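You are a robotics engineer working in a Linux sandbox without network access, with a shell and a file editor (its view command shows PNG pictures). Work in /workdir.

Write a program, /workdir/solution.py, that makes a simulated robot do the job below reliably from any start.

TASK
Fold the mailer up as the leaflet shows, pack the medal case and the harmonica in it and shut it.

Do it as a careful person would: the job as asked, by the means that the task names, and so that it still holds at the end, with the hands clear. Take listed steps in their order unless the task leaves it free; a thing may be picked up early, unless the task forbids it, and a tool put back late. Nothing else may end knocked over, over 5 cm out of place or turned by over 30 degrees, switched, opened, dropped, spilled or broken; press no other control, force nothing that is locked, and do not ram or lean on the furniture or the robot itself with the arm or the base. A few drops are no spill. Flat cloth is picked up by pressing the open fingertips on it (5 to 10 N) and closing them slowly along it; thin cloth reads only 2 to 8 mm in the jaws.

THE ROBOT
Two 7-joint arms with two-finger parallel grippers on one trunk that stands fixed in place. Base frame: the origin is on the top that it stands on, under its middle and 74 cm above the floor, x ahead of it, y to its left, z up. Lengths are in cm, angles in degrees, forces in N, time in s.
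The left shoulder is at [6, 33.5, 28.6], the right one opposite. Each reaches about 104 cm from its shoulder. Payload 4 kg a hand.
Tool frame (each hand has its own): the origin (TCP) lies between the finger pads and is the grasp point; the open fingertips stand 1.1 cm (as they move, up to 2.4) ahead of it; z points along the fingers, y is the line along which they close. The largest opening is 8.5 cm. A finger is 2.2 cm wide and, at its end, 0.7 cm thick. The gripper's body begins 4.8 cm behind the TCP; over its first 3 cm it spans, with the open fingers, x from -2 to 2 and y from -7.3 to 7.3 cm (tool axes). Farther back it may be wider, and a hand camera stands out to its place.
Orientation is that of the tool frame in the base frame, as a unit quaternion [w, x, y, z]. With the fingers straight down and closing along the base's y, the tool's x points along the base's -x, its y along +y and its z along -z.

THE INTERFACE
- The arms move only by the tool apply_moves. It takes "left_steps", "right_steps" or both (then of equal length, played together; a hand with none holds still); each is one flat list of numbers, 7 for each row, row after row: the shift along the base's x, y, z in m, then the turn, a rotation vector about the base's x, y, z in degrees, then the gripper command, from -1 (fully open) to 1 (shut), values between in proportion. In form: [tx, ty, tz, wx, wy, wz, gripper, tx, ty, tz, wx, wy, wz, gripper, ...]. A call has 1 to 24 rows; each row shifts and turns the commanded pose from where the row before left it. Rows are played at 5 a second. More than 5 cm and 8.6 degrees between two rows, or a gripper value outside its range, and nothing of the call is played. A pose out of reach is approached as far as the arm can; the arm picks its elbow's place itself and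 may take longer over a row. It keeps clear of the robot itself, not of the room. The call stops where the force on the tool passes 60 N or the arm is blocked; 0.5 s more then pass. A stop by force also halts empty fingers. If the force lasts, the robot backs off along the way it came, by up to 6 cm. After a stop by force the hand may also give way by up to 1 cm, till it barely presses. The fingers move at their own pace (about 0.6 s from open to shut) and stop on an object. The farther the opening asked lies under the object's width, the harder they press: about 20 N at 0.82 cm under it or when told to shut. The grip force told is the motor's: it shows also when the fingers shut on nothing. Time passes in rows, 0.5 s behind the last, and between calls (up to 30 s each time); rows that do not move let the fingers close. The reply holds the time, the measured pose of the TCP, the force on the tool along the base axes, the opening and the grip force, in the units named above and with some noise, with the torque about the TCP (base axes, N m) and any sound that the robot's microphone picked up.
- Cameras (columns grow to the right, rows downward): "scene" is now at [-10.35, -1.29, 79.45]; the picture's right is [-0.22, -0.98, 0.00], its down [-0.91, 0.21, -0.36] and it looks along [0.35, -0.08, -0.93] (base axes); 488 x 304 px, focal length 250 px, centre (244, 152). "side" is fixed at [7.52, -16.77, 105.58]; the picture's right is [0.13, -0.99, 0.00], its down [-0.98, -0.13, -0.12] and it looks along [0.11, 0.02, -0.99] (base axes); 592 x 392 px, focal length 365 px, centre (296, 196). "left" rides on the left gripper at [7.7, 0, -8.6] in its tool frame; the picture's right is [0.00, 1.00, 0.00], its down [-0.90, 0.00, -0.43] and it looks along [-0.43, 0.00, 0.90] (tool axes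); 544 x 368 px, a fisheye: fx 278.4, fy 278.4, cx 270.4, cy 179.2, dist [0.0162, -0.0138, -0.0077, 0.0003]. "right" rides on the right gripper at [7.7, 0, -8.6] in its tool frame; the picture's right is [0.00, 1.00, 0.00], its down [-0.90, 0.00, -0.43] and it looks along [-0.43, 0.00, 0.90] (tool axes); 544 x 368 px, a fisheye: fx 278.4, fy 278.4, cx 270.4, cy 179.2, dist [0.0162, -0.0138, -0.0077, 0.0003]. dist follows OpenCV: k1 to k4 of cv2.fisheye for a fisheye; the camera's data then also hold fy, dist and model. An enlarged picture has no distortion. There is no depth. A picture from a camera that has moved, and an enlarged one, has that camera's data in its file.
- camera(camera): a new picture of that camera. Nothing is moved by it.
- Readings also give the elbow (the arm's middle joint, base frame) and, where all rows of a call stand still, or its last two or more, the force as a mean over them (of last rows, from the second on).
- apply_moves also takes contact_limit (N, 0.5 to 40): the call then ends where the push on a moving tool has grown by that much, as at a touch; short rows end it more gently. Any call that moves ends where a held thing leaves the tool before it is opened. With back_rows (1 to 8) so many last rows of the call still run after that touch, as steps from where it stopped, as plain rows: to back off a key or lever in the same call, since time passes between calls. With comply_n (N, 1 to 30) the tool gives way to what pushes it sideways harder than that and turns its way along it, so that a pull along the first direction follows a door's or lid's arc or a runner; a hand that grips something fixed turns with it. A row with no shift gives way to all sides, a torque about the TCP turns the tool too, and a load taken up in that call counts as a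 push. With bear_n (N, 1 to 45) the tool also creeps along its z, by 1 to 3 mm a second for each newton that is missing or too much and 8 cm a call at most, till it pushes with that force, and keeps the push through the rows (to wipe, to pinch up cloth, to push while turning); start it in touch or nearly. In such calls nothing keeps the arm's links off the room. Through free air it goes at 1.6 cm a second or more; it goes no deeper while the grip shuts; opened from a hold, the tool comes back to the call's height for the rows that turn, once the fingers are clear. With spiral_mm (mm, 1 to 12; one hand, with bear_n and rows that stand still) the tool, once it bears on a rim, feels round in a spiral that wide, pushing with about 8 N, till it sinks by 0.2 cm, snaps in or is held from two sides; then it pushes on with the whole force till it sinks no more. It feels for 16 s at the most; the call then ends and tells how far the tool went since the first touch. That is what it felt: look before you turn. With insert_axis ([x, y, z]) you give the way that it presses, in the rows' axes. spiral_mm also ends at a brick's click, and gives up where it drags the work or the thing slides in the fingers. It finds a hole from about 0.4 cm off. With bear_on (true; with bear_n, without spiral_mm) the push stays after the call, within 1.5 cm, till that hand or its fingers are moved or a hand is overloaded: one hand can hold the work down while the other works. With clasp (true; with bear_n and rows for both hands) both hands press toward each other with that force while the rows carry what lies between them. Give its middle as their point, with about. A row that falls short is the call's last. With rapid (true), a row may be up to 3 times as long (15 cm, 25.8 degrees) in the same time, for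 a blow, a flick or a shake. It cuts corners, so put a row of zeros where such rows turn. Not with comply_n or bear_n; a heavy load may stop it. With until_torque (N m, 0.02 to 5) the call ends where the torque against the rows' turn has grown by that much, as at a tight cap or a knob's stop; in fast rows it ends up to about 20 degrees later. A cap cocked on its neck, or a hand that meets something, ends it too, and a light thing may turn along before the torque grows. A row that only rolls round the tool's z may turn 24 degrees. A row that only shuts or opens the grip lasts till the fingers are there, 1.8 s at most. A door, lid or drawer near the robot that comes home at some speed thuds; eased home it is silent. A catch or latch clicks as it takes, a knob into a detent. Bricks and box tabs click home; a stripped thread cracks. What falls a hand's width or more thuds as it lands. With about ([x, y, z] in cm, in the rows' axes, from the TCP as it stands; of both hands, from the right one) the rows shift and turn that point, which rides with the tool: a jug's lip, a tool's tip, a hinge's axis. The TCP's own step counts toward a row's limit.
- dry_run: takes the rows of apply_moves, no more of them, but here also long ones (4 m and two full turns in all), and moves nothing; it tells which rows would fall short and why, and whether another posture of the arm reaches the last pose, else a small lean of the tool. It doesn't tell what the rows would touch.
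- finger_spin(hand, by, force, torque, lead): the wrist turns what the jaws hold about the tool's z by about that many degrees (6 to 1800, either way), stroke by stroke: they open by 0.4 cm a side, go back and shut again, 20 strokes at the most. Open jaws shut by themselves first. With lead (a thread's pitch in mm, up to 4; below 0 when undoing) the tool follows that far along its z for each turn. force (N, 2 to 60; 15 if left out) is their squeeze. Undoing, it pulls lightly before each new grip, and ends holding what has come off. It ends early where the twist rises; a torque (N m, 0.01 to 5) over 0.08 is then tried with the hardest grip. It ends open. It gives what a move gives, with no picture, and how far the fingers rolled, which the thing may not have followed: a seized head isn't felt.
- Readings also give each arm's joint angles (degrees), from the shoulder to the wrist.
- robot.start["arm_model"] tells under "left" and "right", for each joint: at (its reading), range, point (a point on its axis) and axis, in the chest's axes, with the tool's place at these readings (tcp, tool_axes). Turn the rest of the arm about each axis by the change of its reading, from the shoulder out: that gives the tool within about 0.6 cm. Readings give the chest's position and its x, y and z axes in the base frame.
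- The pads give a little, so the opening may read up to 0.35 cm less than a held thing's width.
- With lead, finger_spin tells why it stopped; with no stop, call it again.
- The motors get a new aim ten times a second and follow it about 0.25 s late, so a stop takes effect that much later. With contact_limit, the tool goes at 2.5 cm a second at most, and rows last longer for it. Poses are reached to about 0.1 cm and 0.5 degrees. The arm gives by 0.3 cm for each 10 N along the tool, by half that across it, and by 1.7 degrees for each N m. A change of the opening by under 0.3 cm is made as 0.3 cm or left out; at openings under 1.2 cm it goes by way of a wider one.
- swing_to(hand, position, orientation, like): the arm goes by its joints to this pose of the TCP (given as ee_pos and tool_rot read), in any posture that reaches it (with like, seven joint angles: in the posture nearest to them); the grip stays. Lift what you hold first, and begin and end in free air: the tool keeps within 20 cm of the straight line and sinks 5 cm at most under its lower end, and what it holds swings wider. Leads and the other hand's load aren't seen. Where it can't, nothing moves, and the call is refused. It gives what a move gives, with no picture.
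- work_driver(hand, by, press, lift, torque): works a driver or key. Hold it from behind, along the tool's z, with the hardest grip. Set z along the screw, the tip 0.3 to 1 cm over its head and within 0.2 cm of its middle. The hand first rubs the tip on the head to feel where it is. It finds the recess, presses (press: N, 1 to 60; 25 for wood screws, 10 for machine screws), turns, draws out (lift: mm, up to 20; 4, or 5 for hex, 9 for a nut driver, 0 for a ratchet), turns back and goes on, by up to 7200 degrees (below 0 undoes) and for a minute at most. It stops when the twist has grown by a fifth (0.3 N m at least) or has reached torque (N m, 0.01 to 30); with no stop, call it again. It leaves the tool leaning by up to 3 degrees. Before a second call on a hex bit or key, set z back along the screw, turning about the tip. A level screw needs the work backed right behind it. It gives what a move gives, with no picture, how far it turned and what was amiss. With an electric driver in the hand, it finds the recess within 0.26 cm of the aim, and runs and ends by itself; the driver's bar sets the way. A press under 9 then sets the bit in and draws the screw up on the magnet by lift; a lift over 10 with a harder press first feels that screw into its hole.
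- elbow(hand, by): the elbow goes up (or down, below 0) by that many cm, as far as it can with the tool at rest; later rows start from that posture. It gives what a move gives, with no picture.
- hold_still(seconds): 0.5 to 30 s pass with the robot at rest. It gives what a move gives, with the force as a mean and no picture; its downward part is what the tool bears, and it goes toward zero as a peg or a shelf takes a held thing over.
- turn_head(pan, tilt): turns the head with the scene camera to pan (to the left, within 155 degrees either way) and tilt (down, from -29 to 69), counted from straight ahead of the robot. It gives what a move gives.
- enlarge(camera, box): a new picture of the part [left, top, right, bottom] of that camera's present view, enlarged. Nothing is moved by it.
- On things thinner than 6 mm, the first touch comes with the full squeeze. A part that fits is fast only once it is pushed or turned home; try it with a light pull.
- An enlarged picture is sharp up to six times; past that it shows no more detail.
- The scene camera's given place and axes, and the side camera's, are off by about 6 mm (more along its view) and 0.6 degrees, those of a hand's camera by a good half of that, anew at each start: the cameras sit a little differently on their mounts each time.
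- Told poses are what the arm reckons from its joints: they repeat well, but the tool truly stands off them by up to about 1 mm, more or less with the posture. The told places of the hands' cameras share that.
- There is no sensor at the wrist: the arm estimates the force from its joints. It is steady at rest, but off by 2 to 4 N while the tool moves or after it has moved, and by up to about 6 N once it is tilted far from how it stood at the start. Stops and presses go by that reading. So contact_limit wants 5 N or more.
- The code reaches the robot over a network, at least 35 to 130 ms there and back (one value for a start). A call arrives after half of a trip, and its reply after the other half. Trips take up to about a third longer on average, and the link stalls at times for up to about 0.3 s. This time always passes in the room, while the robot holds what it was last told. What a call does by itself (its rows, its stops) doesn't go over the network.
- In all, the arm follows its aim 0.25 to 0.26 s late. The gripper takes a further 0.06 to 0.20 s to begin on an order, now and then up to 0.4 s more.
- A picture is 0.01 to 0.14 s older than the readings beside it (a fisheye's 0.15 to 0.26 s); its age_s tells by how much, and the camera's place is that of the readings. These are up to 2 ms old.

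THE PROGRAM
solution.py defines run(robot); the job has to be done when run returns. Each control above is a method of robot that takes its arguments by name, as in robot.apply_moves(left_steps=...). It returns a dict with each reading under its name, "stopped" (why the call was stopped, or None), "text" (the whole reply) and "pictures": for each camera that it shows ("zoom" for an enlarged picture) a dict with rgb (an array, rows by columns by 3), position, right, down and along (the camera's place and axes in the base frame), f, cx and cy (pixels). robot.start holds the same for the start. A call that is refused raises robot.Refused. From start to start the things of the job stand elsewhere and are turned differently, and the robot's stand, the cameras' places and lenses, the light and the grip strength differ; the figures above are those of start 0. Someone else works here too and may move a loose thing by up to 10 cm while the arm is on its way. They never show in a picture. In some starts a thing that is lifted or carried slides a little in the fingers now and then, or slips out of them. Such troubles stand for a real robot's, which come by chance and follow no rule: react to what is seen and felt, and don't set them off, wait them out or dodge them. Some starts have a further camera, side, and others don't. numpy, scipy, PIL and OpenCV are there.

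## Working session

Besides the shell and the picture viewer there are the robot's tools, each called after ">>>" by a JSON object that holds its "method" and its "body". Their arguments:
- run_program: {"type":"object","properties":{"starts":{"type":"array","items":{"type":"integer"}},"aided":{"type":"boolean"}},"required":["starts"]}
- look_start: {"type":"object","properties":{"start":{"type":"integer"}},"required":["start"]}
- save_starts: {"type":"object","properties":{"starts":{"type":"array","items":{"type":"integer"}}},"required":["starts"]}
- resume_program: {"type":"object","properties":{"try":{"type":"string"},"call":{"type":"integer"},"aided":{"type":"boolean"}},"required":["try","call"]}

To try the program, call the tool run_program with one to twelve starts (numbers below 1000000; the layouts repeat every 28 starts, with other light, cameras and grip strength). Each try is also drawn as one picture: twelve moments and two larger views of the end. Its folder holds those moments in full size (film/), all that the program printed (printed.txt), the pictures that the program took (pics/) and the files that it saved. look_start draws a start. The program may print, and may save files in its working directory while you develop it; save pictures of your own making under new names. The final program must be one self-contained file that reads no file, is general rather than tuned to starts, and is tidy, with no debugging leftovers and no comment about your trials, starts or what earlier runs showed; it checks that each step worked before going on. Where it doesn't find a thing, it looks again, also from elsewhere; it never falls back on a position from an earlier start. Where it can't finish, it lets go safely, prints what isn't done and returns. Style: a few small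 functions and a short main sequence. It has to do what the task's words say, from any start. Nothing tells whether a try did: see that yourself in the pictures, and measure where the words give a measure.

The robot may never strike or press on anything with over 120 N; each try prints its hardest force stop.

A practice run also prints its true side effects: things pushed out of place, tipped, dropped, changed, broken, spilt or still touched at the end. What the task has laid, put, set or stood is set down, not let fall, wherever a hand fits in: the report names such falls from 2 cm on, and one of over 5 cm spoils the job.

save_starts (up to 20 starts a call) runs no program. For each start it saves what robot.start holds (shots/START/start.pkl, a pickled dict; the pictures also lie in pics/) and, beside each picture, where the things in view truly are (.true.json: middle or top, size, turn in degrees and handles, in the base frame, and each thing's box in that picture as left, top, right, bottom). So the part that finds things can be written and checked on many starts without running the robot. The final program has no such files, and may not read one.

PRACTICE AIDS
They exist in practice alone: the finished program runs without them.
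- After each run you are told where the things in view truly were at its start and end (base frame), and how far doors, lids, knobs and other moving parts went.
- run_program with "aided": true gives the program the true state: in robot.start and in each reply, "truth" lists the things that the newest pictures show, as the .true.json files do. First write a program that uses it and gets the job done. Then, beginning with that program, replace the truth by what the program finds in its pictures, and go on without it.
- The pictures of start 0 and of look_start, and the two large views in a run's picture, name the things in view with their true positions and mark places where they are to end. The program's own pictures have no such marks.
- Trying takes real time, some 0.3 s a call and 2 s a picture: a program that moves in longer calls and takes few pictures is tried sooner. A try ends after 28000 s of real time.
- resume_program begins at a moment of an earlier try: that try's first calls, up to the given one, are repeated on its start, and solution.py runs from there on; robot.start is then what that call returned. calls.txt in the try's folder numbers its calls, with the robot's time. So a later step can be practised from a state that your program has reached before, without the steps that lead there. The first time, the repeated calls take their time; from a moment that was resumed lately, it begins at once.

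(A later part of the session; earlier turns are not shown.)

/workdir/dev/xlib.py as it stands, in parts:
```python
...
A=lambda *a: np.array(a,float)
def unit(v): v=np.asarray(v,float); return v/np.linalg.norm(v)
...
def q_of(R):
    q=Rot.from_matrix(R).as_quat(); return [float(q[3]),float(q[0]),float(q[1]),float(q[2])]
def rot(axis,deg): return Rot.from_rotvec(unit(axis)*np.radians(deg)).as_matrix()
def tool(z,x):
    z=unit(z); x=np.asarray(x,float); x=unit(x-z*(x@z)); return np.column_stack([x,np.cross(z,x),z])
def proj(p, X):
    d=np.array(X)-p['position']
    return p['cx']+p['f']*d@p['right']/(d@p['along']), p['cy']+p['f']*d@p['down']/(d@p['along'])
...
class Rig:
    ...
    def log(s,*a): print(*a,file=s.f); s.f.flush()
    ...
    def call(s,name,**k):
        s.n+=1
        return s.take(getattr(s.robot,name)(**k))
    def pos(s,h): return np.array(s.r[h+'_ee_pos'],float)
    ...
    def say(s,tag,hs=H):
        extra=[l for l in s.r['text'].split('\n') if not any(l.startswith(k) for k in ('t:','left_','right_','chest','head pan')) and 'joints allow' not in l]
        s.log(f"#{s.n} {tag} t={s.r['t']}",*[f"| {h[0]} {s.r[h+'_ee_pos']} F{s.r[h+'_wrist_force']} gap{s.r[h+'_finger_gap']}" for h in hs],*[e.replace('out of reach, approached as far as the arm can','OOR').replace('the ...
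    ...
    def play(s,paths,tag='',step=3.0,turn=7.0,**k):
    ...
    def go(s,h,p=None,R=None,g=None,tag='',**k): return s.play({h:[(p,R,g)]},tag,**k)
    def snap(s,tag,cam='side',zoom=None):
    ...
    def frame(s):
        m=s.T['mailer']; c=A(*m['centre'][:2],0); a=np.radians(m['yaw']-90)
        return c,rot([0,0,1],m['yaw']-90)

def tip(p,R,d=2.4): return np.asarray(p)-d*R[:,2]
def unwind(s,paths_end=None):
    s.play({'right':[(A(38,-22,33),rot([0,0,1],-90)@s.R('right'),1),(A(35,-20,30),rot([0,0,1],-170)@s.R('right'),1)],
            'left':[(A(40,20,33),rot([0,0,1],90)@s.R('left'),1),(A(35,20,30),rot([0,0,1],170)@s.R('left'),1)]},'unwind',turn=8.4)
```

```bash
cd /workdir; dev/lg | grep -E "SNAP|fold1|OOR|stop|angles" | cut -c1-220
```

```text
#5 SNAP dragged ([22.9, 2.4, 0.2], 104.0, 0) 
#12 SNAP at90 ([22.9, 2.4, 0.2], 104.0, 0) FW=1
#14 SNAP rel90 ([22.9, 2.4, 0.2], 104.0, 0) FW=1
#17 SNAP at90 ([22.9, 2.4, 0.2], 104.0, 0) FW=1
#19 SNAP rel90 ([22.9, 2.4, 0.2], 104.0, 0) FW=1
#21 SNAP at90 ([22.9, 2.4, 0.2], 104.0, 0) FW=1
#23 SNAP rel90 ([22.9, 2.4, 0.2], 104.0, 0) FW=1
#25 SNAP at90 ([22.9, 2.4, 0.2], 104.0, 0) FW=1
#27 SNAP rel90 ([22.9, 2.4, 0.2], 104.0, 0) FW=1
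#29 SNAP waited ([22.9, 2.4, 0.2], 104.0, 0) FW=1
#33 SNAP held ([22.9, 2.4, 0.2], 104.0, 0) FW=1
#34  t=106.5 | l [36.09, 5.77, 3.18] F[2.2, 1.2, 1.1] gap0.0 | r [27.0, -14.1, 1.28] F[-1.0, 1.9, 20.2] gap8.56 left hand OOR: row 13 (row 13: joint 6, 7 at its end (1 is at the shoulder); short by 0.2 cm and 4.0 degrees
#35 fold120 t=107.3 | l [36.05, 5.76, 3.26] F[1.2, 1.9, 0.2] gap0.0 | r [27.0, -14.1, 1.28] F[-1.1, 2.1, 20.3] gap8.56 left hand OOR: row 1 (row 1: joint 6, 7 at its end (1 is at the shoulder); short by 0.1 cm and 6.0 de
#36 SNAP at120 ([22.9, 2.4, 0.2], 104.0, 0) FW=1
#37 back120 t=108.3 | l [35.8, 5.83, 3.26] F[2.2, 1.6, 0.0] gap0.0 | r [27.0, -14.1, 1.28] F[-0.9, 2.1, 20.3] gap8.56 left hand OOR: row 1 (row 1: joint 6, 7 at its end (1 is at the shoulder); short by 0.4 cm and 6.0 deg
#38 SNAP rel120 ([22.9, 2.4, 0.2], 104.0, 0) FW=1
#39 fold140 t=109.2 | l [35.65, 5.8, 3.36] F[2.9, 1.1, -1.0] gap0.0 | r [27.0, -14.1, 1.28] F[-1.0, 2.0, 20.4] gap8.56 left hand OOR: row 1 (row 1: joint 6, 7 at its end (1 is at the shoulder); short by 0.2 cm and 6.0 de
#40 SNAP at140 ([22.9, 2.4, 0.2], 104.0, 0) FW=1
#41 back140 t=110.1 | l [35.41, 5.76, 3.4] F[2.1, 0.7, -0.4] gap0.0 | r [27.0, -14.1, 1.28] F[-1.0, 2.1, 20.4] gap8.56 left hand OOR: row 1 (row 1: joint 6, 7 at its end (1 is at the shoulder); short by 0.5 cm and 5.0 de
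#42 SNAP rel140 ([22.9, 2.4, 0.2], 104.0, 0) FW=1
#43 fold160 t=111.1 | l [35.28, 5.81, 3.45] F[2.1, 0.7, -0.1] gap0.0 | r [27.0, -14.1, 1.28] F[-1.1, 2.0, 20.3] gap8.56 left hand OOR: row 1 (row 1: joint 6, 7 at its end (1 is at the shoulder); short by 0.2 cm and 6.0 d
#44 SNAP at160 ([22.9, 2.4, 0.2], 104.0, 0) FW=1
#45 back160 t=112.0 | l [35.03, 5.77, 3.46] F[2.2, 0.8, -0.7] gap0.0 | r [27.0, -14.1, 1.28] F[-0.9, 2.0, 20.3] gap8.56 left hand OOR: row 1 (row 1: joint 6, 7 at its end (1 is at the shoulder); short by 0.7 cm and 6.0 d
#46 SNAP rel160 ([22.9, 2.4, 0.2], 104.0, 0) FW=1
#47 fold175 t=113.0 | l [34.84, 5.71, 3.53] F[3.1, 1.1, -1.0] gap0.0 | r [27.0, -14.1, 1.28] F[-1.0, 2.1, 20.4] gap8.56 left hand OOR: row 1 (row 1: joint 6, 7 at its end (1 is at the shoulder); short by 0.2 cm and 6.0 d
#48 SNAP at175 ([22.9, 2.4, 0.2], 104.0, 0) FW=1
#49 back175 t=113.9 | l [34.55, 5.68, 3.56] F[2.4, 1.9, 0.1] gap0.0 | r [27.0, -14.1, 1.28] F[-1.1, 2.2, 20.3] gap8.56 left hand OOR: row 1 (row 1: joint 6, 7 at its end (1 is at the shoulder); short by 0.7 cm and 6.0 de
#50 SNAP rel175 ([22.9, 2.4, 0.2], 104.0, 0) FW=1
#52 SNAP wait ([22.9, 2.4, 0.2], 104.0, 0) FW=1
#54 SNAP wait ([22.9, 2.4, 0.2], 104.0, 0) FW=1
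left_joint angles: [5.8, 102.5, -105.7, 74.5, 65.9, 117.0, 175.2]
right_joint angles: [28.2, 36.1, -18.6, 137.1, 55.3, 13.6, -84.1]
```

```bash
cd /workdir; dev/lg | sed -n 8,14p | cut -c1-250; python3 -c "
import pickle
for r in pickle.load(open('runs/011_start0/rec.pkl','rb'))[:4]:
    print(r['tag'],r['r']['left_joint angles'],r['r']['left_elbow'],r['r']['right_joint angles'])
for r in pickle.load(open('runs/010_start0/rec.pkl','rb'))[:10]:
    print(r['tag'],r['r']['left_joint angles'],r['r']['left_elbow'])
"
```

```text
#8 bear t=19.2 | l [49.98, 9.96, 14.99] F[1.6, 0.4, -1.3] gap0.0 | r [21.23, 1.83, 2.61] F[-1.2, -2.7, 20.1] gap0.0
#9 under t=24.6 | l [40.05, 6.76, 2.39] F[1.5, -0.5, 0.6] gap0.0 | r [21.23, 1.83, 2.61] F[-1.1, -2.9, 19.9] gap0.0
#10 under t=25.8 | l [36.18, 5.87, -0.64] F[2.1, 1.6, 0.2] gap0.0 | r [21.23, 1.84, 2.61] F[-0.9, -2.9, 20.0] gap0.0
#11 fold t=28.6 | l [31.13, 4.51, 6.08] F[3.6, 0.9, -0.1] gap0.0 | r [21.24, 1.84, 2.61] F[-1.0, -2.7, 20.0] gap0.0
#12 SNAP at90 ([22.9, 2.4, 0.2], 104.0, 0) FW=1
#13 back t=31.0 | l [36.04, 5.75, 2.14] F[2.7, 0.1, -1.3] gap0.0 | r [21.24, 1.84, 2.61] F[-1.0, -2.7, 20.0] gap0.0
#14 SNAP rel90 ([22.9, 2.4, 0.2], 104.0, 0) FW=1
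dragged [21.2, 34.7, -10.0, 89.4, 6.8, 56.6, -23.3] [28.39, 24.91, 63.18] [43.6, 43.5, -30.0, 119.2, 45.0, 28.9, -93.2]
at90 [-6.0, 83.7, -64.1, 80.0, 18.1, 83.0, 114.1] [47.38, 38.19, 33.81] [59.3, 37.4, -9.5, 118.9, 14.0, 24.6, -155.8]
rel90 [-4.5, 88.4, -61.8, 67.7, 20.4, 90.4, 119.9] [47.78, 37.21, 30.29] [59.4, 37.4, -9.5, 118.9, 14.0, 24.6, -155.8]
at90 [-6.1, 84.1, -64.6, 79.9, 18.6, 83.2, 113.8] [47.49, 38.3, 33.5] [59.4, 37.4, -9.5, 118.9, 14.0, 24.6, -155.8]
dragged [21.1, 34.8, -10.0, 89.3, 6.8, 56.8, -22.9] [28.48, 24.9, 63.19]
under [5.9, 96.1, -40.4, 32.0, -2.6, 117.3, 134.2] [47.71, 29.38, 24.51]
at45 [2.4, 88.1, -42.2, 60.7, -2.5, 98.4, 134.4] [47.98, 32.02, 30.39]
rel45 [3.7, 93.4, -41.1, 53.8, -0.9, 100.8, 136.5] [48.01, 30.99, 26.51]
at90 [1.4, 85.4, -43.4, 69.0, -3.4, 92.7, 133.1] [47.89, 32.69, 32.41]
rel90 [3.1, 91.3, -42.0, 55.8, -1.3, 100.7, 135.2] [48.09, 31.39, 28.01]
at120 [2.3, 69.3, -42.6, 88.2, 1.1, 70.8, 129.3] [45.2, 32.11, 43.91]
rel120 [2.2, 88.5, -42.6, 60.7, -2.5, 98.5, 134.2] [47.99, 32.11, 30.11]
at150 [5.2, 120.7, -132.7, 95.7, 72.7, 117.6, 175.8] [42.4, 31.3, 7.49]
rel150 [5.2, 120.6, -132.7, 95.7, 72.6, 117.6, 175.8] [42.4, 31.3, 7.49]
```

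```bash
cd /workdir/dev; cat > e5.py <<'EOF'
def run(robot):
    s=Rig(robot); c,M=s.frame(); W=lambda *p: c+M@A(*p); X,Y,Z=M.T
    unwind(s)
    Rr=tool(-Z,-Y); Rl=tool(-Z,X); y=3
    s.play({'right':[(tip(W(0,-11,10),Rr),Rr,-1),(tip(W(0,-11,1.2),Rr,1.1),Rr,-1)],'left':[(tip(W(13.6,y,10),Rl),Rl,1),(tip(W(13.6,y,0.6),Rl),Rl,1)]},'app')
    s.play({'right':[(None,None,None)]*5},'bear',bear_n=28,bear_on=True)
    s.go('left',tip(W(13.6,y,-1),Rl),tag='touch',contact_limit=5)
    z0=s.pos('left')[2]-2.4
    def at(a,m=1.5,sq=0.0):
        q=np.radians(a); L=6.25-sq
        if a<=90: x,z=L*np.cos(q)+.15*np.sin(q),max(L*np.sin(q)-m,0)
        else: x,z=(L-m)*np.cos(q)+.15*np.sin(q),(L-m)*np.sin(q)-.15*np.cos(q)+.15*(a-90)/90
        return (tip(W(5.65+x+1.1,y,z+z0),Rl),Rl,1)
    s.go('left',*at(0,0,-.5)); s.go('left',*at(0,0,.35),step=.3,tag='push')
    s.play({'left':[at(a,0.05*a/5,.35) for a in range(0,26,5)]},'lift1',step=.3)
    s.snap('lift1')
    s.play({'left':[at(25,0,-1.5),at(0,0,-1)]},'off'); s.snap('rel')
    s.go('left',*at(0,0,.35),step=.3,tag='push')
    s.play({'left':[at(a,min(.6+a/50,1.5),max(.35-a/150,0)) for a in range(10,91,5)]},'lift2',step=.5); s.snap('at90')
    s.play({'left':[at(a) for a in range(90,24,-10)]},'back'); s.snap('rel90')
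    s.play({'left':[at(a) for a in range(30,91,10)]},'again'); s.call('hold_still',seconds=25); s.snap('at90')
    s.play({'left':[at(a) for a in range(90,24,-10)]},'back'); s.snap('rel90 after 25s')
    s.call('hold_still',seconds=25); s.snap('rel90 +25s')
    for top in (120,140,160,175):
        s.play({'left':[at(a,1.2) for a in np.arange(35,top+1,5)]},f'fold{top}')
        s.snap(f'at{top}')
        s.play({'left':[at(a,1.2) for a in np.arange(top,34,-10)]},f'back{top}')
        s.snap(f'rel{top}')
    for k in range(2):
        s.call('hold_still',seconds=25); s.snap('wait')
    s.log(s.r['text'])
EOF
./mk e5
```

```text
(no output)
```

>>> {"method": "run_program", "body": {"starts": [0], "aided": true}}

```text
start 0: the program ran to its end; ended at 172 s after 45 calls; force stops 0; side effects: kb box left side is still touched; picture: runs/012_start0/film.png
truly, at the start (base frame, cm): mailer middle [17.3, 1.6, 0.2], turned 104.0 degrees; medal case middle [20.3, -32.7, 1.0], turned -5.0 degrees; mailer inside top [17.0, 1.5, 0.3], turned 104.0 degrees; harmonica middle [0.8, 17.5, 1.0], turned 19.0 degrees; mailer front wall middle [25.8, 3.8, 0.2], turned to 0.0 degrees (shut 90.0, open 0.0); mailer right front ear middle [22.9, 14.9, 0.2], turned to -0.0 degrees (shut 90.0, open 0.0); mailer left front ear middle [28.6, -7.3, 0.2], turned to -0.0 degrees (shut 90.0, open 0.0); mailer right outer wall middle [14.2, 13.7, 0.2], turned to -0.0 degrees (shut 90.0, open 0.0); mailer right wall top middle [13.3, 17.1, 0.2], turned to 0.0 degrees (shut 90.0, open 0.0); mailer left inner wall middle [22.2, -17.2, 0.2], turned to 0.0 degrees (shut 90.0, open 0.0); mailer right inner wall middle [12.5, 20.4, 0.2], turned to 0.0 degrees (shut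 90.0, open 0.0); mailer left wall top middle [21.3, -13.8, 0.2], turned to 0.0 degrees (shut 90.0, open 0.0); mailer left outer wall middle [20.5, -10.5, 0.2], turned to -0.0 degrees (shut 90.0, open 0.0)
truly, at the end (base frame, cm): mailer middle [16.5, 1.6, 0.3], turned 108.0 degrees; medal case middle [20.3, -32.7, 1.0], turned -5.0 degrees; mailer inside top [16.1, 1.5, 0.5], turned 108.0 degrees; harmonica middle [0.8, 17.6, 1.0], turned 20.0 degrees; mailer left outer wall middle [20.4, -10.3, 0.1], turned to 1.0 degrees (shut 90.0, open 0.0); mailer left wall top middle [21.4, -13.6, 0.2], turned to 0.4 degrees (shut 90.0, open 0.0); mailer front wall middle [22.2, 3.4, 3.4], turned to 84.6 degrees (shut 90.0, open 0.0); mailer left front ear middle [27.2, -6.3, 3.0], turned to -46.1 degrees (shut 90.0, open 0.0); mailer left inner wall middle [22.5, -16.9, 0.2], turned to -0.0 degrees (shut 90.0, open 0.0); mailer left back ear middle [11.8, -12.0, 0.2], turned to 1.3 degrees (shut 90.0, open 0.0); mailer right front ear middle [19.5, 14.4, 3.4], turned to -20.4 degrees (shut 90.0, open 0.0); mailer back wall middle [8.1, -1.1, 0.3], turned to 0.0 degrees (shut 90.0, open 0.0); mailer right outer wall middle [12.6, 13.5, 0.7], turned to 3.6 degrees (shut 90.0, open 0.0); mailer left lid wing middle [3.1, -13.8, 0.2], turned to 1.2 degrees (shut 90.0, open 0.0); mailer right wall top middle [11.5, 16.8, 1.0], turned to 2.3 degrees (shut 90.0, open 0.0); mailer lid middle [-0.1, -3.8, 0.3], turned to -0.1 degrees (shut 90.0, open 0.0)
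truly, parts that move: mailer front wall turns from 90 (shut) to 0 (open) degrees: 0 at the start, 0 to 154.3 on the way, 84.6 at the end; mailer right front ear turns from 90 (shut) to 0 (open) degrees: -0 at the start, -28.7 to -0 on the way, -20.4 at the end; mailer left front ear turns from 90 (shut) to 0 (open) degrees: -0 at the start, -83.1 to 4.1 on the way, -46.1 at the end; mailer right outer wall turns from 90 (shut) to 0 (open) degrees: -0 at the start, -0.2 to 7.1 on the way, 3.6 at the end; mailer right wall top turns from 90 (shut) to 0 (open) degrees: 0 at the start, -0.1 to 7.8 on the way, 2.3 at the end; mailer left inner wall turns from 90 (shut) to 0 (open) degrees: 0 at the start, 0 to 0 on the way, -0 at the end; mailer right inner wall turns from 90 (shut) to 0 (open) degrees: 0 at the start, 0 to 2.8 on the way, 2.8 at the end; mailer left wall top turns from 90 (shut) to 0 (open) degrees: 0 at the start, 0 to 0.4 on the way, 0.4 at the end
```

```bash
cd /workdir; dev/lg | grep -E "SNAP|fold1|OOR|stop|angles|push|lift" | cut -c1-200
```

```text
#4 touch t=11.8 | l [29.79, 7.78, 2.39] F[2.9, -1.0, 1.2] gap0.0 | r [19.86, -9.11, 1.28] F[-1.2, -0.4, 26.6] gap8.56 stopped in row 1 (left hand): touch's line, as far along as the tool got
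#6 push t=13.9 | l [29.15, 7.63, 2.43] F[6.5, 1.4, 1.4] gap0.0 | r [19.85, -9.1, 1.28] F[-1.3, -0.4, 26.6] gap8.56
#7 lift1 t=16.7 | l [28.8, 7.61, 4.6] F[11.2, 4.3, 0.5] gap0.0 | r [19.84, -9.06, 1.27] F[-2.0, 0.2, 29.5] gap8.56
#8 SNAP lift1 ([17.1, 1.6, 1.0], 105.0, 5) FW=10 LBE=5 LFE=4 LDW=3 LOW=5
#10 SNAP rel ([17.1, 1.6, 0.2], 105.0, 0) LBE=1 LFE=1 LDW=1
#11 push t=19.8 | l [28.96, 7.6, 2.39] F[1.8, 0.5, 0.5] gap0.0 | r [19.82, -9.04, 1.28] F[-2.3, 0.1, 29.5] gap8.56
#12 lift2 t=25.2 | l [24.46, 6.57, 8.21] F[14.8, 10.6, 26.2] gap0.0 | r [19.73, -9.14, 1.23] F[-3.8, -0.9, 26.9] gap8.65
#13 lift2 t=26.2 | l [24.01, 6.42, 8.42] F[14.6, 12.6, 31.6] gap0.0 | r [19.71, -9.15, 1.23] F[-4.1, -1.0, 26.9] gap8.65
#14 SNAP at90 ([16.4, 1.5, 0.2], 108.0, 0) FW=70 LBE=1 LFE=-6 LDW=1 RFE=-5 RIW=1 ROW=7 RWT=2
#16 SNAP rel90 ([16.4, 1.5, 0.4], 108.0, 1) FW=25 LBE=1 LFE=-1 LDW=1 LOW=1 RFE=-2 ROW=3 RWT=2
#19 SNAP at90 ([16.4, 1.5, 0.2], 108.0, 0) FW=76 LBE=1 LFE=-22 LDW=1 RFE=-6 RIW=1 ROW=7 RWT=2
#21 SNAP rel90 after 25s ([16.4, 1.5, 0.3], 108.0, 1) FW=45 LBE=1 LFE=-4 LDW=1 LOW=1 RFE=-2 ROW=4 RWT=2
#23 SNAP rel90 +25s ([16.5, 1.6, 0.3], 108.0, 1) FW=44 LBE=1 LFE=-3 LDW=1 LOW=1 RFE=-2 ROW=4 RWT=2
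#24 fold120 t=88.4 | l [20.99, 5.52, 7.09] F[4.8, -0.3, 3.1] gap0.0 | r [19.69, -9.12, 1.23] F[-5.1, -0.2, 26.3] gap8.65
#25 SNAP at120 ([16.5, 1.6, 0.2], 108.0, 0) FW=107 LBE=1 LFE=-70 LDW=1 RFE=-9 ROW=7 RWT=2
#27 SNAP rel120 ([16.5, 1.6, 0.4], 108.0, 1) FW=83 LBE=2 LFE=-48 LDW=1 LOW=2 RFE=-1 ROW=2 RWT=2
#28 fold140 t=96.2 | l [19.89, 5.23, 6.35] F[11.0, 6.9, 11.2] gap0.0 | r [19.52, -9.19, 1.21] F[-13.5, -0.9, 30.2] gap8.65
#29 SNAP at140 ([16.5, 1.6, 0.2], 108.0, 0) FW=122 LBE=1 LFE=-75 LDW=1 RFE=-4 ROW=3 RWT=8
#31 SNAP rel140 ([16.5, 1.6, 0.4], 108.0, 1) FW=83 LBE=2 LFE=-45 LDW=1 LOW=2 RFE=-1 ROW=2 RWT=2
#32 fold160 t=104.9 | l [19.04, 5.02, 5.44] F[3.8, 0.1, 7.3] gap0.0 | r [19.73, -9.17, 1.22] F[-3.7, -2.8, 29.2] gap8.69
#33 fold160 t=105.9 | l [18.77, 4.89, 5.12] F[4.9, 5.7, 18.2] gap0.0 | r [19.74, -9.17, 1.21] F[-3.4, -2.7, 29.2] gap8.69
#34 SNAP at160 ([16.4, 1.6, 0.2], 108.0, 0) FW=145 LBE=1 LFE=-82 LDW=1 RFE=-14 ROW=5 RWT=4
#36 SNAP rel160 ([16.4, 1.6, 0.3], 108.0, 1) FW=83 LBE=1 LFE=-45 LDW=1 LOW=1 RFE=-5 ROW=3 RWT=2
#37 fold175 t=114.8 | l [18.95, 5.03, 5.39] F[4.3, -0.1, 6.8] gap0.0 | r [19.74, -9.17, 1.21] F[-4.6, -1.7, 30.2] gap8.69
#38 fold175 t=116.4 | l [18.48, 4.85, 4.66] F[6.0, 8.1, 42.6] gap0.0 | r [19.73, -9.18, 1.21] F[-4.1, -1.1, 27.4] gap8.69
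#39 SNAP at175 ([16.4, 1.6, 0.2], 108.0, 0) FW=154 LBE=1 LFE=-83 RFE=-29 RIW=3 ROW=6 RWT=4
#41 SNAP rel175 ([16.4, 1.6, 0.3], 108.0, 1) FW=85 LBE=1 LFE=-46 LDW=1 LOW=1 RFE=-20 ROW=4 RWT=2
#43 SNAP wait ([16.5, 1.6, 0.3], 108.0, 1) FW=85 LBE=1 LFE=-46 LDW=1 LOW=1 RFE=-20 ROW=4 RWT=2
#45 SNAP wait ([16.5, 1.6, 0.3], 108.0, 1) FW=85 LBE=1 LFE=-46 LDW=1 LOW=1 RFE=-20 ROW=4 RWT=2
left_joint angles: [42.6, 31.4, -8.7, 125.9, 11.8, 23.5, -74.7]
right_joint angles: [56.2, 34.5, -4.5, 138.4, 18.3, 7.6, -153.9]
```

```bash
cd /workdir; ls runs/012_start0/pics | grep png | tr '\n' ' '; python3 - <<'EOF'
import cv2,glob,numpy as np
fs=sorted(glob.glob('runs/012_start0/pics/*side.png'))[1:]
ims=[cv2.resize(cv2.imread(f)[100:300,120:380],None,fx=1.8,fy=1.8,interpolation=cv2.INTER_CUBIC) for f in [fs[i] for i in (0,1,2,3,8,14)]]
cv2.imwrite('v/a.png',np.vstack([np.hstack(ims[:3]),np.hstack(ims[3:])]))
EOF
```

```text
000_left.png 000_right.png 000_scene.png 000_side.png 010_side.png 012_side.png 017_side.png 019_side.png 024_side.png 026_side.png 029_side.png 031_side.png 034_side.png 037_side.png 039_side.png 043_side.png 045_side.png 049_side.png 051_side.png 054_side.png 057_side.png 
```

View /workdir/v/a.png

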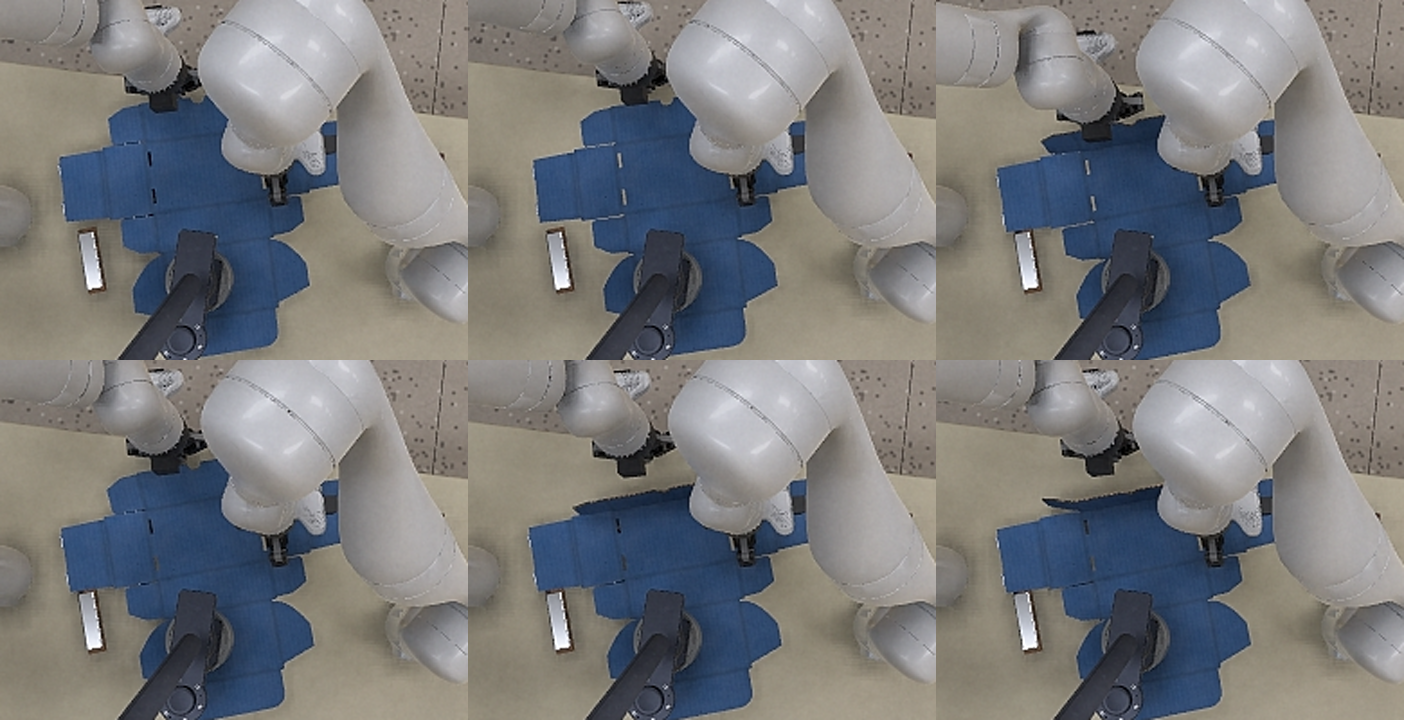

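```bash
cd /workdir/dev; cat > e6.py <<'EOF'
def run(robot):
    s=Rig(robot)
    s.call('turn_head',pan=0,tilt=35)
    cam=s.call('camera',camera='scene')['pictures']['scene']
    P=A(42,-6,45); v=unit(cam['position']-P); z=unit(A(0,-1,0)-v*(v@A(0,-1,0)))
    out=[]
    s.go('right',A(40,-50,30))
    for x in (v,np.cross(z,v)):
        R=tool(z,x)
        r=s.call('swing_to',hand='left',position=[float(a) for a in P],orientation=q_of(R)); s.say('swing'); s.cmd['left']=(s.pos('left'),s.R('left'))
        for g in ((-1,0.2,0.75,1) if x is v else (-1,1)):
            s.go('left',g=g); s.call('hold_still',seconds=1)
            for back,w in ((3,42),(16,90)):
                if back>10 and g!=1: continue
                u,vv=proj(cam,P-back*z)
                p=s.call('enlarge',camera='scene',box=[int(u-w*1.1),int(vv-w*.69),int(u+w*1.1),int(vv+w*.69)])['pictures']['zoom']
                out.append((p,s.pos('left'),s.R('left'),s.r['left_finger_gap']))
    pickle.dump(out,open('hand.pkl','wb'))
EOF
./mk e6
```

```text
(no output)
```

>>> {"method": "run_program", "body": {"starts": [0]}}

```text
start 0: the program ran to its end; ended at 39 s after 25 calls; force stops 0; side effects: none; picture: runs/013_start0/film.png
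truly, at the start (base frame, cm): mailer middle [17.3, 1.6, 0.2], turned 104.0 degrees; medal case middle [20.3, -32.7, 1.0], turned -5.0 degrees; mailer inside top [17.0, 1.5, 0.3], turned 104.0 degrees; harmonica middle [0.8, 17.5, 1.0], turned 19.0 degrees; mailer front wall middle [25.8, 3.8, 0.2], turned to 0.0 degrees (shut 90.0, open 0.0); mailer right front ear middle [22.9, 14.9, 0.2], turned to -0.0 degrees (shut 90.0, open 0.0); mailer left front ear middle [28.6, -7.3, 0.2], turned to -0.0 degrees (shut 90.0, open 0.0); mailer right outer wall middle [14.2, 13.7, 0.2], turned to -0.0 degrees (shut 90.0, open 0.0); mailer right wall top middle [13.3, 17.1, 0.2], turned to 0.0 degrees (shut 90.0, open 0.0); mailer left inner wall middle [22.2, -17.2, 0.2], turned to 0.0 degrees (shut 90.0, open 0.0); mailer right inner wall middle [12.5, 20.4, 0.2], turned to 0.0 degrees (shut 90.0, open 0.0); mailer left wall top middle [21.3, -13.8, 0.2], turned to 0.0 degrees (shut 90.0, open 0.0); mailer left outer wall middle [20.5, -10.5, 0.2], turned to -0.0 degrees (shut 90.0, open 0.0)
truly, at the end (base frame, cm): mailer middle [17.3, 1.6, 0.2], turned 104.0 degrees; medal case middle [20.3, -32.7, 1.0], turned -5.0 degrees; mailer inside top [17.0, 1.5, 0.3], turned 104.0 degrees; harmonica middle [0.8, 17.5, 1.0], turned 19.0 degrees
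truly, parts that move: mailer front wall turns from 90 (shut) to 0 (open) degrees: 0 at the start, 0 to 0 on the way, 0 at the end; mailer right front ear turns from 90 (shut) to 0 (open) degrees: -0 at the start, -0 to -0 on the way, -0 at the end; mailer left front ear turns from 90 (shut) to 0 (open) degrees: -0 at the start, -0 to -0 on the way, -0 at the end; mailer right outer wall turns from 90 (shut) to 0 (open) degrees: -0 at the start, -0 to -0 on the way, -0 at the end; mailer right wall top turns from 90 (shut) to 0 (open) degrees: 0 at the start, 0 to 0 on the way, 0 at the end; mailer left inner wall turns from 90 (shut) to 0 (open) degrees: 0 at the start, 0 to 0 on the way, 0 at the end; mailer right inner wall turns from 90 (shut) to 0 (open) degrees: 0 at the start, 0 to 0 on the way, 0 at the end; mailer left wall top turns from 90 (shut) to 0 (open) degrees: 0 at the start, 0 to 0 on the way, 0 at the end
```

```bash
cd /workdir; dev/lg | cut -c1-200 | head -4; python3 - <<'EOF'
import pickle,cv2,numpy as np,glob
out=pickle.load(open(sorted(glob.glob('runs/*/hand.pkl'))[-1],'rb'))
ims=[]
for k,(p,pos,R,gap) in enumerate(out):
    v=R.T@(p['position']-pos); ax=1 if abs(v[0])>abs(v[1]) else 0
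    wide=p['f']<900
    S=12 if wide else 24
    zs=(np.arange(480)-(380 if wide else 390))/S; ws=(np.arange(400)-200)/S
    Z,Wd=np.meshgrid(zs,ws); X=pos+Z[...,None]*R[:,2]+Wd[...,None]*R[:,ax]
    d=X-p['position']; u=p['cx']+p['f']*(d@p['right'])/(d@p['along']); vv=p['cy']+p['f']*(d@p['down'])/(d@p['along'])
    im=cv2.remap(p['rgb'][:,:,::-1],u.astype('f'),vv.astype('f'),cv2.INTER_CUBIC)
    im=(255*(im/255.)**0.6).astype('uint8').copy()
    st=4 if wide else 2
    for c in range(-32,9,st):
        x=int((380 if wide else 390)+c*S); cv2.line(im,(x,0),(x,399),(0,0,255) if c==0 else (255,200,0),1); cv2.putText(im,str(c),(x+1,10),0,.35,(0,0,0),1)
    for c in range(-16,17,st):
        y=int(200+c*S); cv2.line(im,(0,y),(479,y),(0,0,255) if c==0 else (255,200,0),1); cv2.putText(im,str(c),(0,y-1),0,.35,(0,0,0),1)
    cv2.putText(im,f'gap {gap}',(380,390),0,.5,(0,0,255),1); ims.append(im)
while len(ims)%3: ims.append(ims[0]*0)
cv2.imwrite('v/a.png',np.vstack([np.hstack(ims[i:i+3]) for i in range(0,len(ims),3)]))
EOF
```

```text
#3  t=3.6 | l [43.82, 13.88, 27.68] F[0.3, 1.0, 0.6] gap8.51 | r [40.0, -50.11, 30.02] F[0.1, 2.6, -1.8] gap8.51
#4 swing t=7.8 | l [41.98, -6.02, 44.99] F[0.5, -1.5, -1.0] gap8.51 | r [40.03, -50.05, 30.04] F[0.1, 2.6, -1.3] gap8.51
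#5  t=8.6 | l [42.01, -5.99, 44.98] F[1.9, -1.3, -0.3] gap8.51 | r [40.03, -50.05, 30.04] F[0.1, 2.6, -1.4] gap8.51
#8  t=11.5 | l [42.0, -6.0, 44.98] F[1.9, -1.2, -0.3] gap3.37 | r [40.03, -50.05, 30.04] F[0.0, 2.5, -1.4] gap8.51
```

View /workdir/v/a.png

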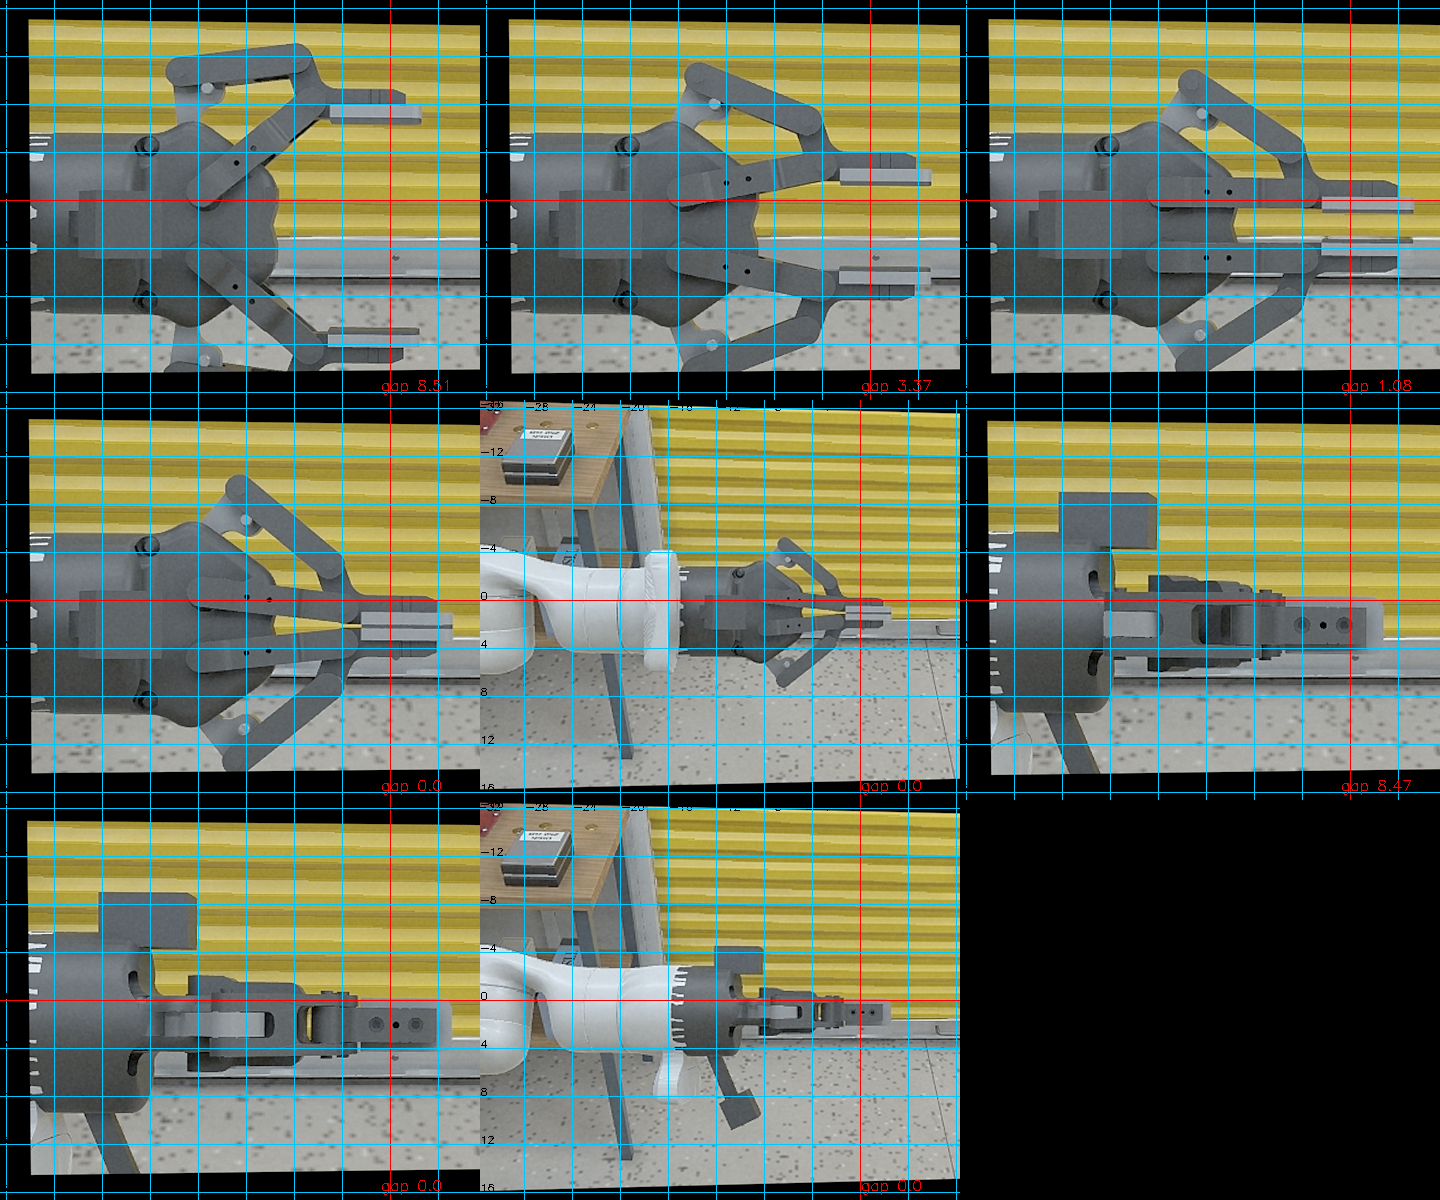

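```bash
cd /workdir; cat > dev/ortho.py <<'EOF'
import pickle,cv2,numpy as np
def ortho(p,S=2.0,x0=62,x1=-38,y0=68,y1=-62):
    xs=np.arange(x0,x1,-1/S); ys=np.arange(y0,y1,-1/S)
    Y,X=np.meshgrid(ys,xs); d=np.dstack([X,Y,0*X])-p['position']
    u=p['cx']+p['f']*(d@p['right'])/(d@p['along']); v=p['cy']+p['f']*(d@p['down'])/(d@p['along'])
    im=cv2.remap(p['rgb'][:,:,::-1],u.astype('f'),v.astype('f'),cv2.INTER_LINEAR).copy()
    for x in (0,30,40): cv2.line(im,(0,int((x0-x)*S)),(999,int((x0-x)*S)),(0,0,255) if x==0 else (0,160,0),1)
    cv2.line(im,(int(y0*S),0),(int(y0*S),999),(0,0,255),1)
    for y in (33,-33): cv2.circle(im,(int((y0-y)*S),int((x0-6)*S)),int(4.6*S),(0,0,255),1)
    return im
if __name__=='__main__':
    ims=[]
    for i in range(28):
        s=pickle.load(open(f'shots/{i}/start.pkl','rb'))
        im=ortho(s['pictures']['side']); cv2.putText(im,str(i),(3,16),0,.6,(0,255,255),2); ims.append(im)
    ims+= [ims[0]*0]*2
    cv2.imwrite('v/a.png',np.vstack([np.hstack(ims[i:i+6]) for i in range(0,30,6)]))
EOF
python3 dev/ortho.py
```

```text
(no output)
```

View /workdir/v/a.png

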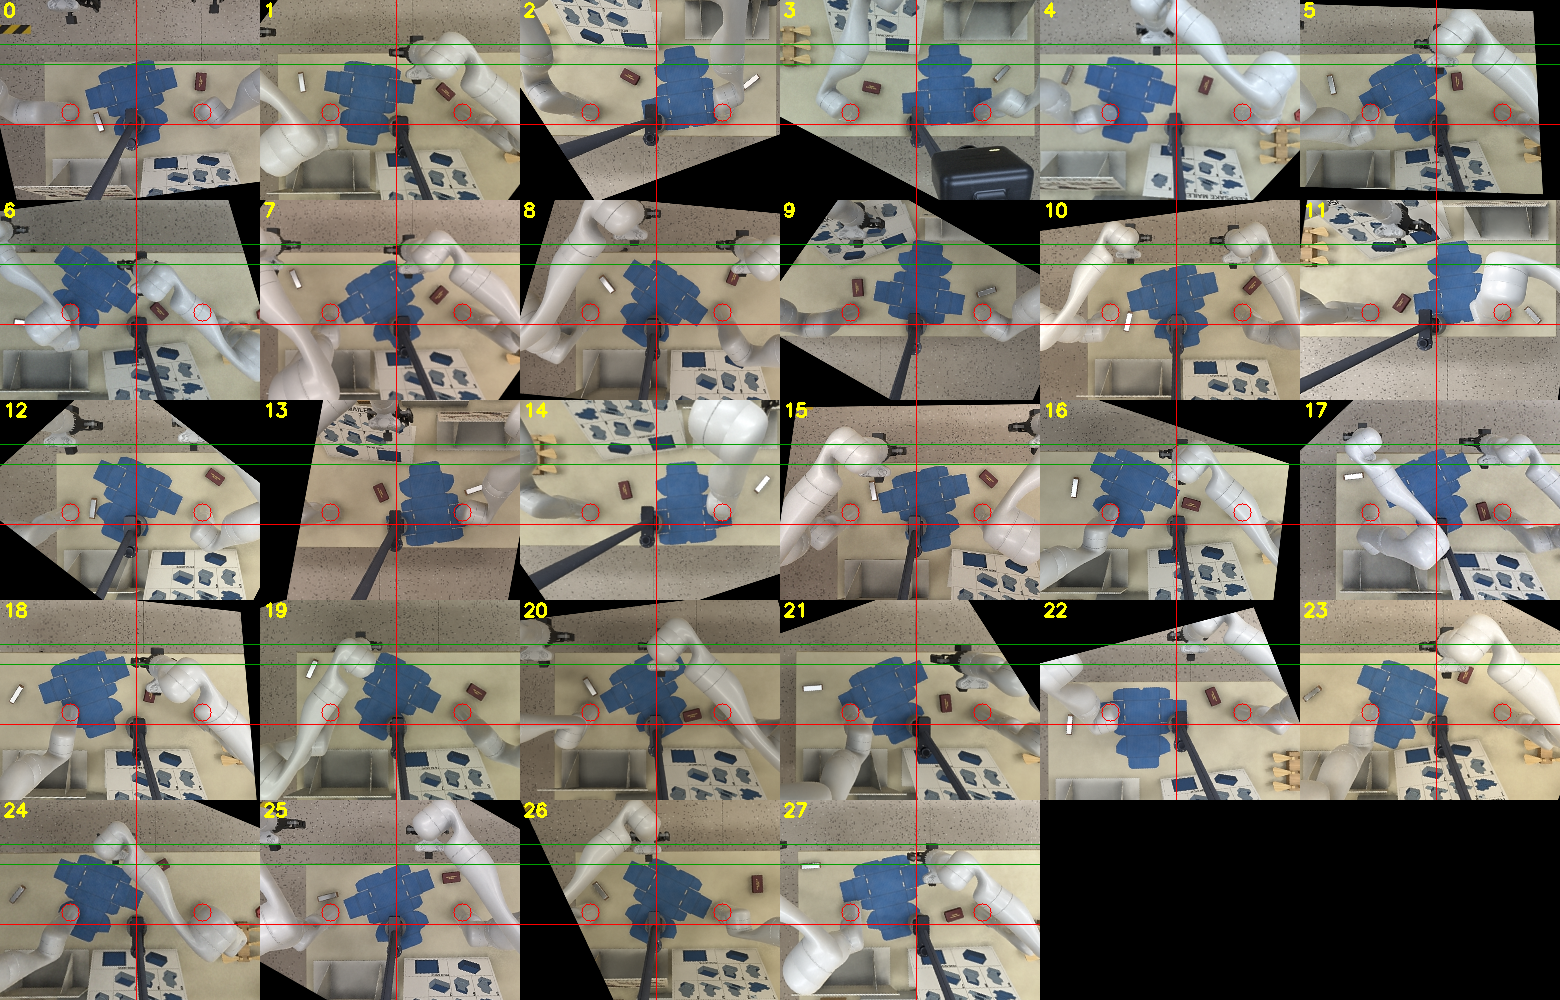

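```bash
cd /workdir/dev; cat > e7.py <<'EOF'
def run(robot):
    s=Rig(robot); c,M=s.frame(); W=lambda *p: c+M@A(*p); X,Y,Z=M.T
    unwind(s)
    Rr=tool(-Z,X)
    s.play({'right':[(tip(W(-2,0,10),Rr),Rr,-1),(tip(W(-2,0,1.2),Rr,1.1),Rr,-1)],'left':[(A(45,22,20),None,1),(A(45,22,15),None,1)]},'app')
    s.play({'right':[(None,None,None)]*5},'bear',bear_n=8,bear_on=True)
    s.go('right',s.pos('right')+A(8.5,-1,0),rot(Z,-14)@Rr,tag='drag',step=0.7,bear_n=8,bear_on=True)
    s.snap('dragged'); c,M=s.frame(); X,Y,Z=M.T
    s.go('right',s.pos('right')+A(0,-10,10))
    Rl=tool(-Z,X)
    s.play({'left':[(tip(W(11.5,3,6),Rl),Rl,1),(tip(W(11.5,3,.6),Rl),Rl,1)]})
    for z in (-.3,-1.0):
        s.go('left',tip(W(11.5,3,z),Rl),step=.3,tag='seesaw'); s.snap('seesaw'); s.log(s.T['mailer lid']['centre'])
    s.go('left',tip(W(11.5,3,4),Rl),step=.5); s.snap('up'); c,M=s.frame(); X,Y,Z=M.T
    Rr=tool(-Z,-Y); y=5; z0=0
    s.play({'right':[(tip(W(2.8,-4,10),Rr),Rr,1),(tip(W(2.8,-4,1.2),Rr),Rr,1)],'left':[(tip(W(14,y,4),Rl),Rl,1),(tip(W(14,y,-.6),Rl),Rl,1)]},'app')
    Rr=tool(-Z,X)
    s.play({'right':[(tip(W(0,-4,4),Rr),Rr,-1),(tip(W(0,-4,1.2),Rr,1.1),Rr,-1)]})
    s.play({'right':[(None,None,None)]*5},'bear',bear_n=28,bear_on=True)
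    def at(a,m=1.2,sq=0.0):
        q=np.radians(a); L=6.25-sq
        if a<=90: x,z=L*np.cos(q)+.15*np.sin(q),L*np.sin(q)-m
        else: x,z=(L-m)*np.cos(q)+.15*np.sin(q),(L-m)*np.sin(q)-.15*np.cos(q)+.15*(a-90)/90
        return (tip(W(5.65+x+1.1,y,z+z0),Rl),Rl,1)
    s.go('left',*at(0,1.2,-1)); s.go('left',*at(0,1.2,.3),step=.3,tag='push')
    s.play({'left':[at(a,1.2,max(.3-a/200,0)) for a in range(5,51,5)]},'lift',step=.5); s.snap('at50')
    s.go('left',*at(20,1.2,-1)); s.snap('rel50')
    Rr=tool(-Z,-Y)
    s.play({'right':[(s.pos('right')+8*Z,None,-1),(tip(W(0,-19,6),Rr),Rr,-1),(tip(W(0,-19,1.2),Rr,1.1),Rr,-1)]},'rehold')
    s.play({'right':[(None,None,None)]*5},'bear',bear_n=28,bear_on=True)
    s.snap('held'); c,M=s.frame(); X,Y,Z=M.T; y=-3
    s.go('left',*at(20,1.2,-1))
    for top,wait in ((90,0),(90,25),(120,0),(140,0),(160,0),(172,0),(172,25)):
        s.play({'left':[at(a) for a in list(np.arange(25,top,7))+[top]]},f'fold{top}')
        if wait: s.call('hold_still',seconds=wait)
        s.snap(f'at{top} wait {wait}')
        s.play({'left':[at(a) for a in np.arange(top,24,-10)]},f'back{top}')
        s.snap(f'rel{top}')
    for k in range(2):
        s.call('hold_still',seconds=25); s.snap('wait')
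    s.log(s.r['text'])
EOF
./mk e7
```

```text
(no output)
```

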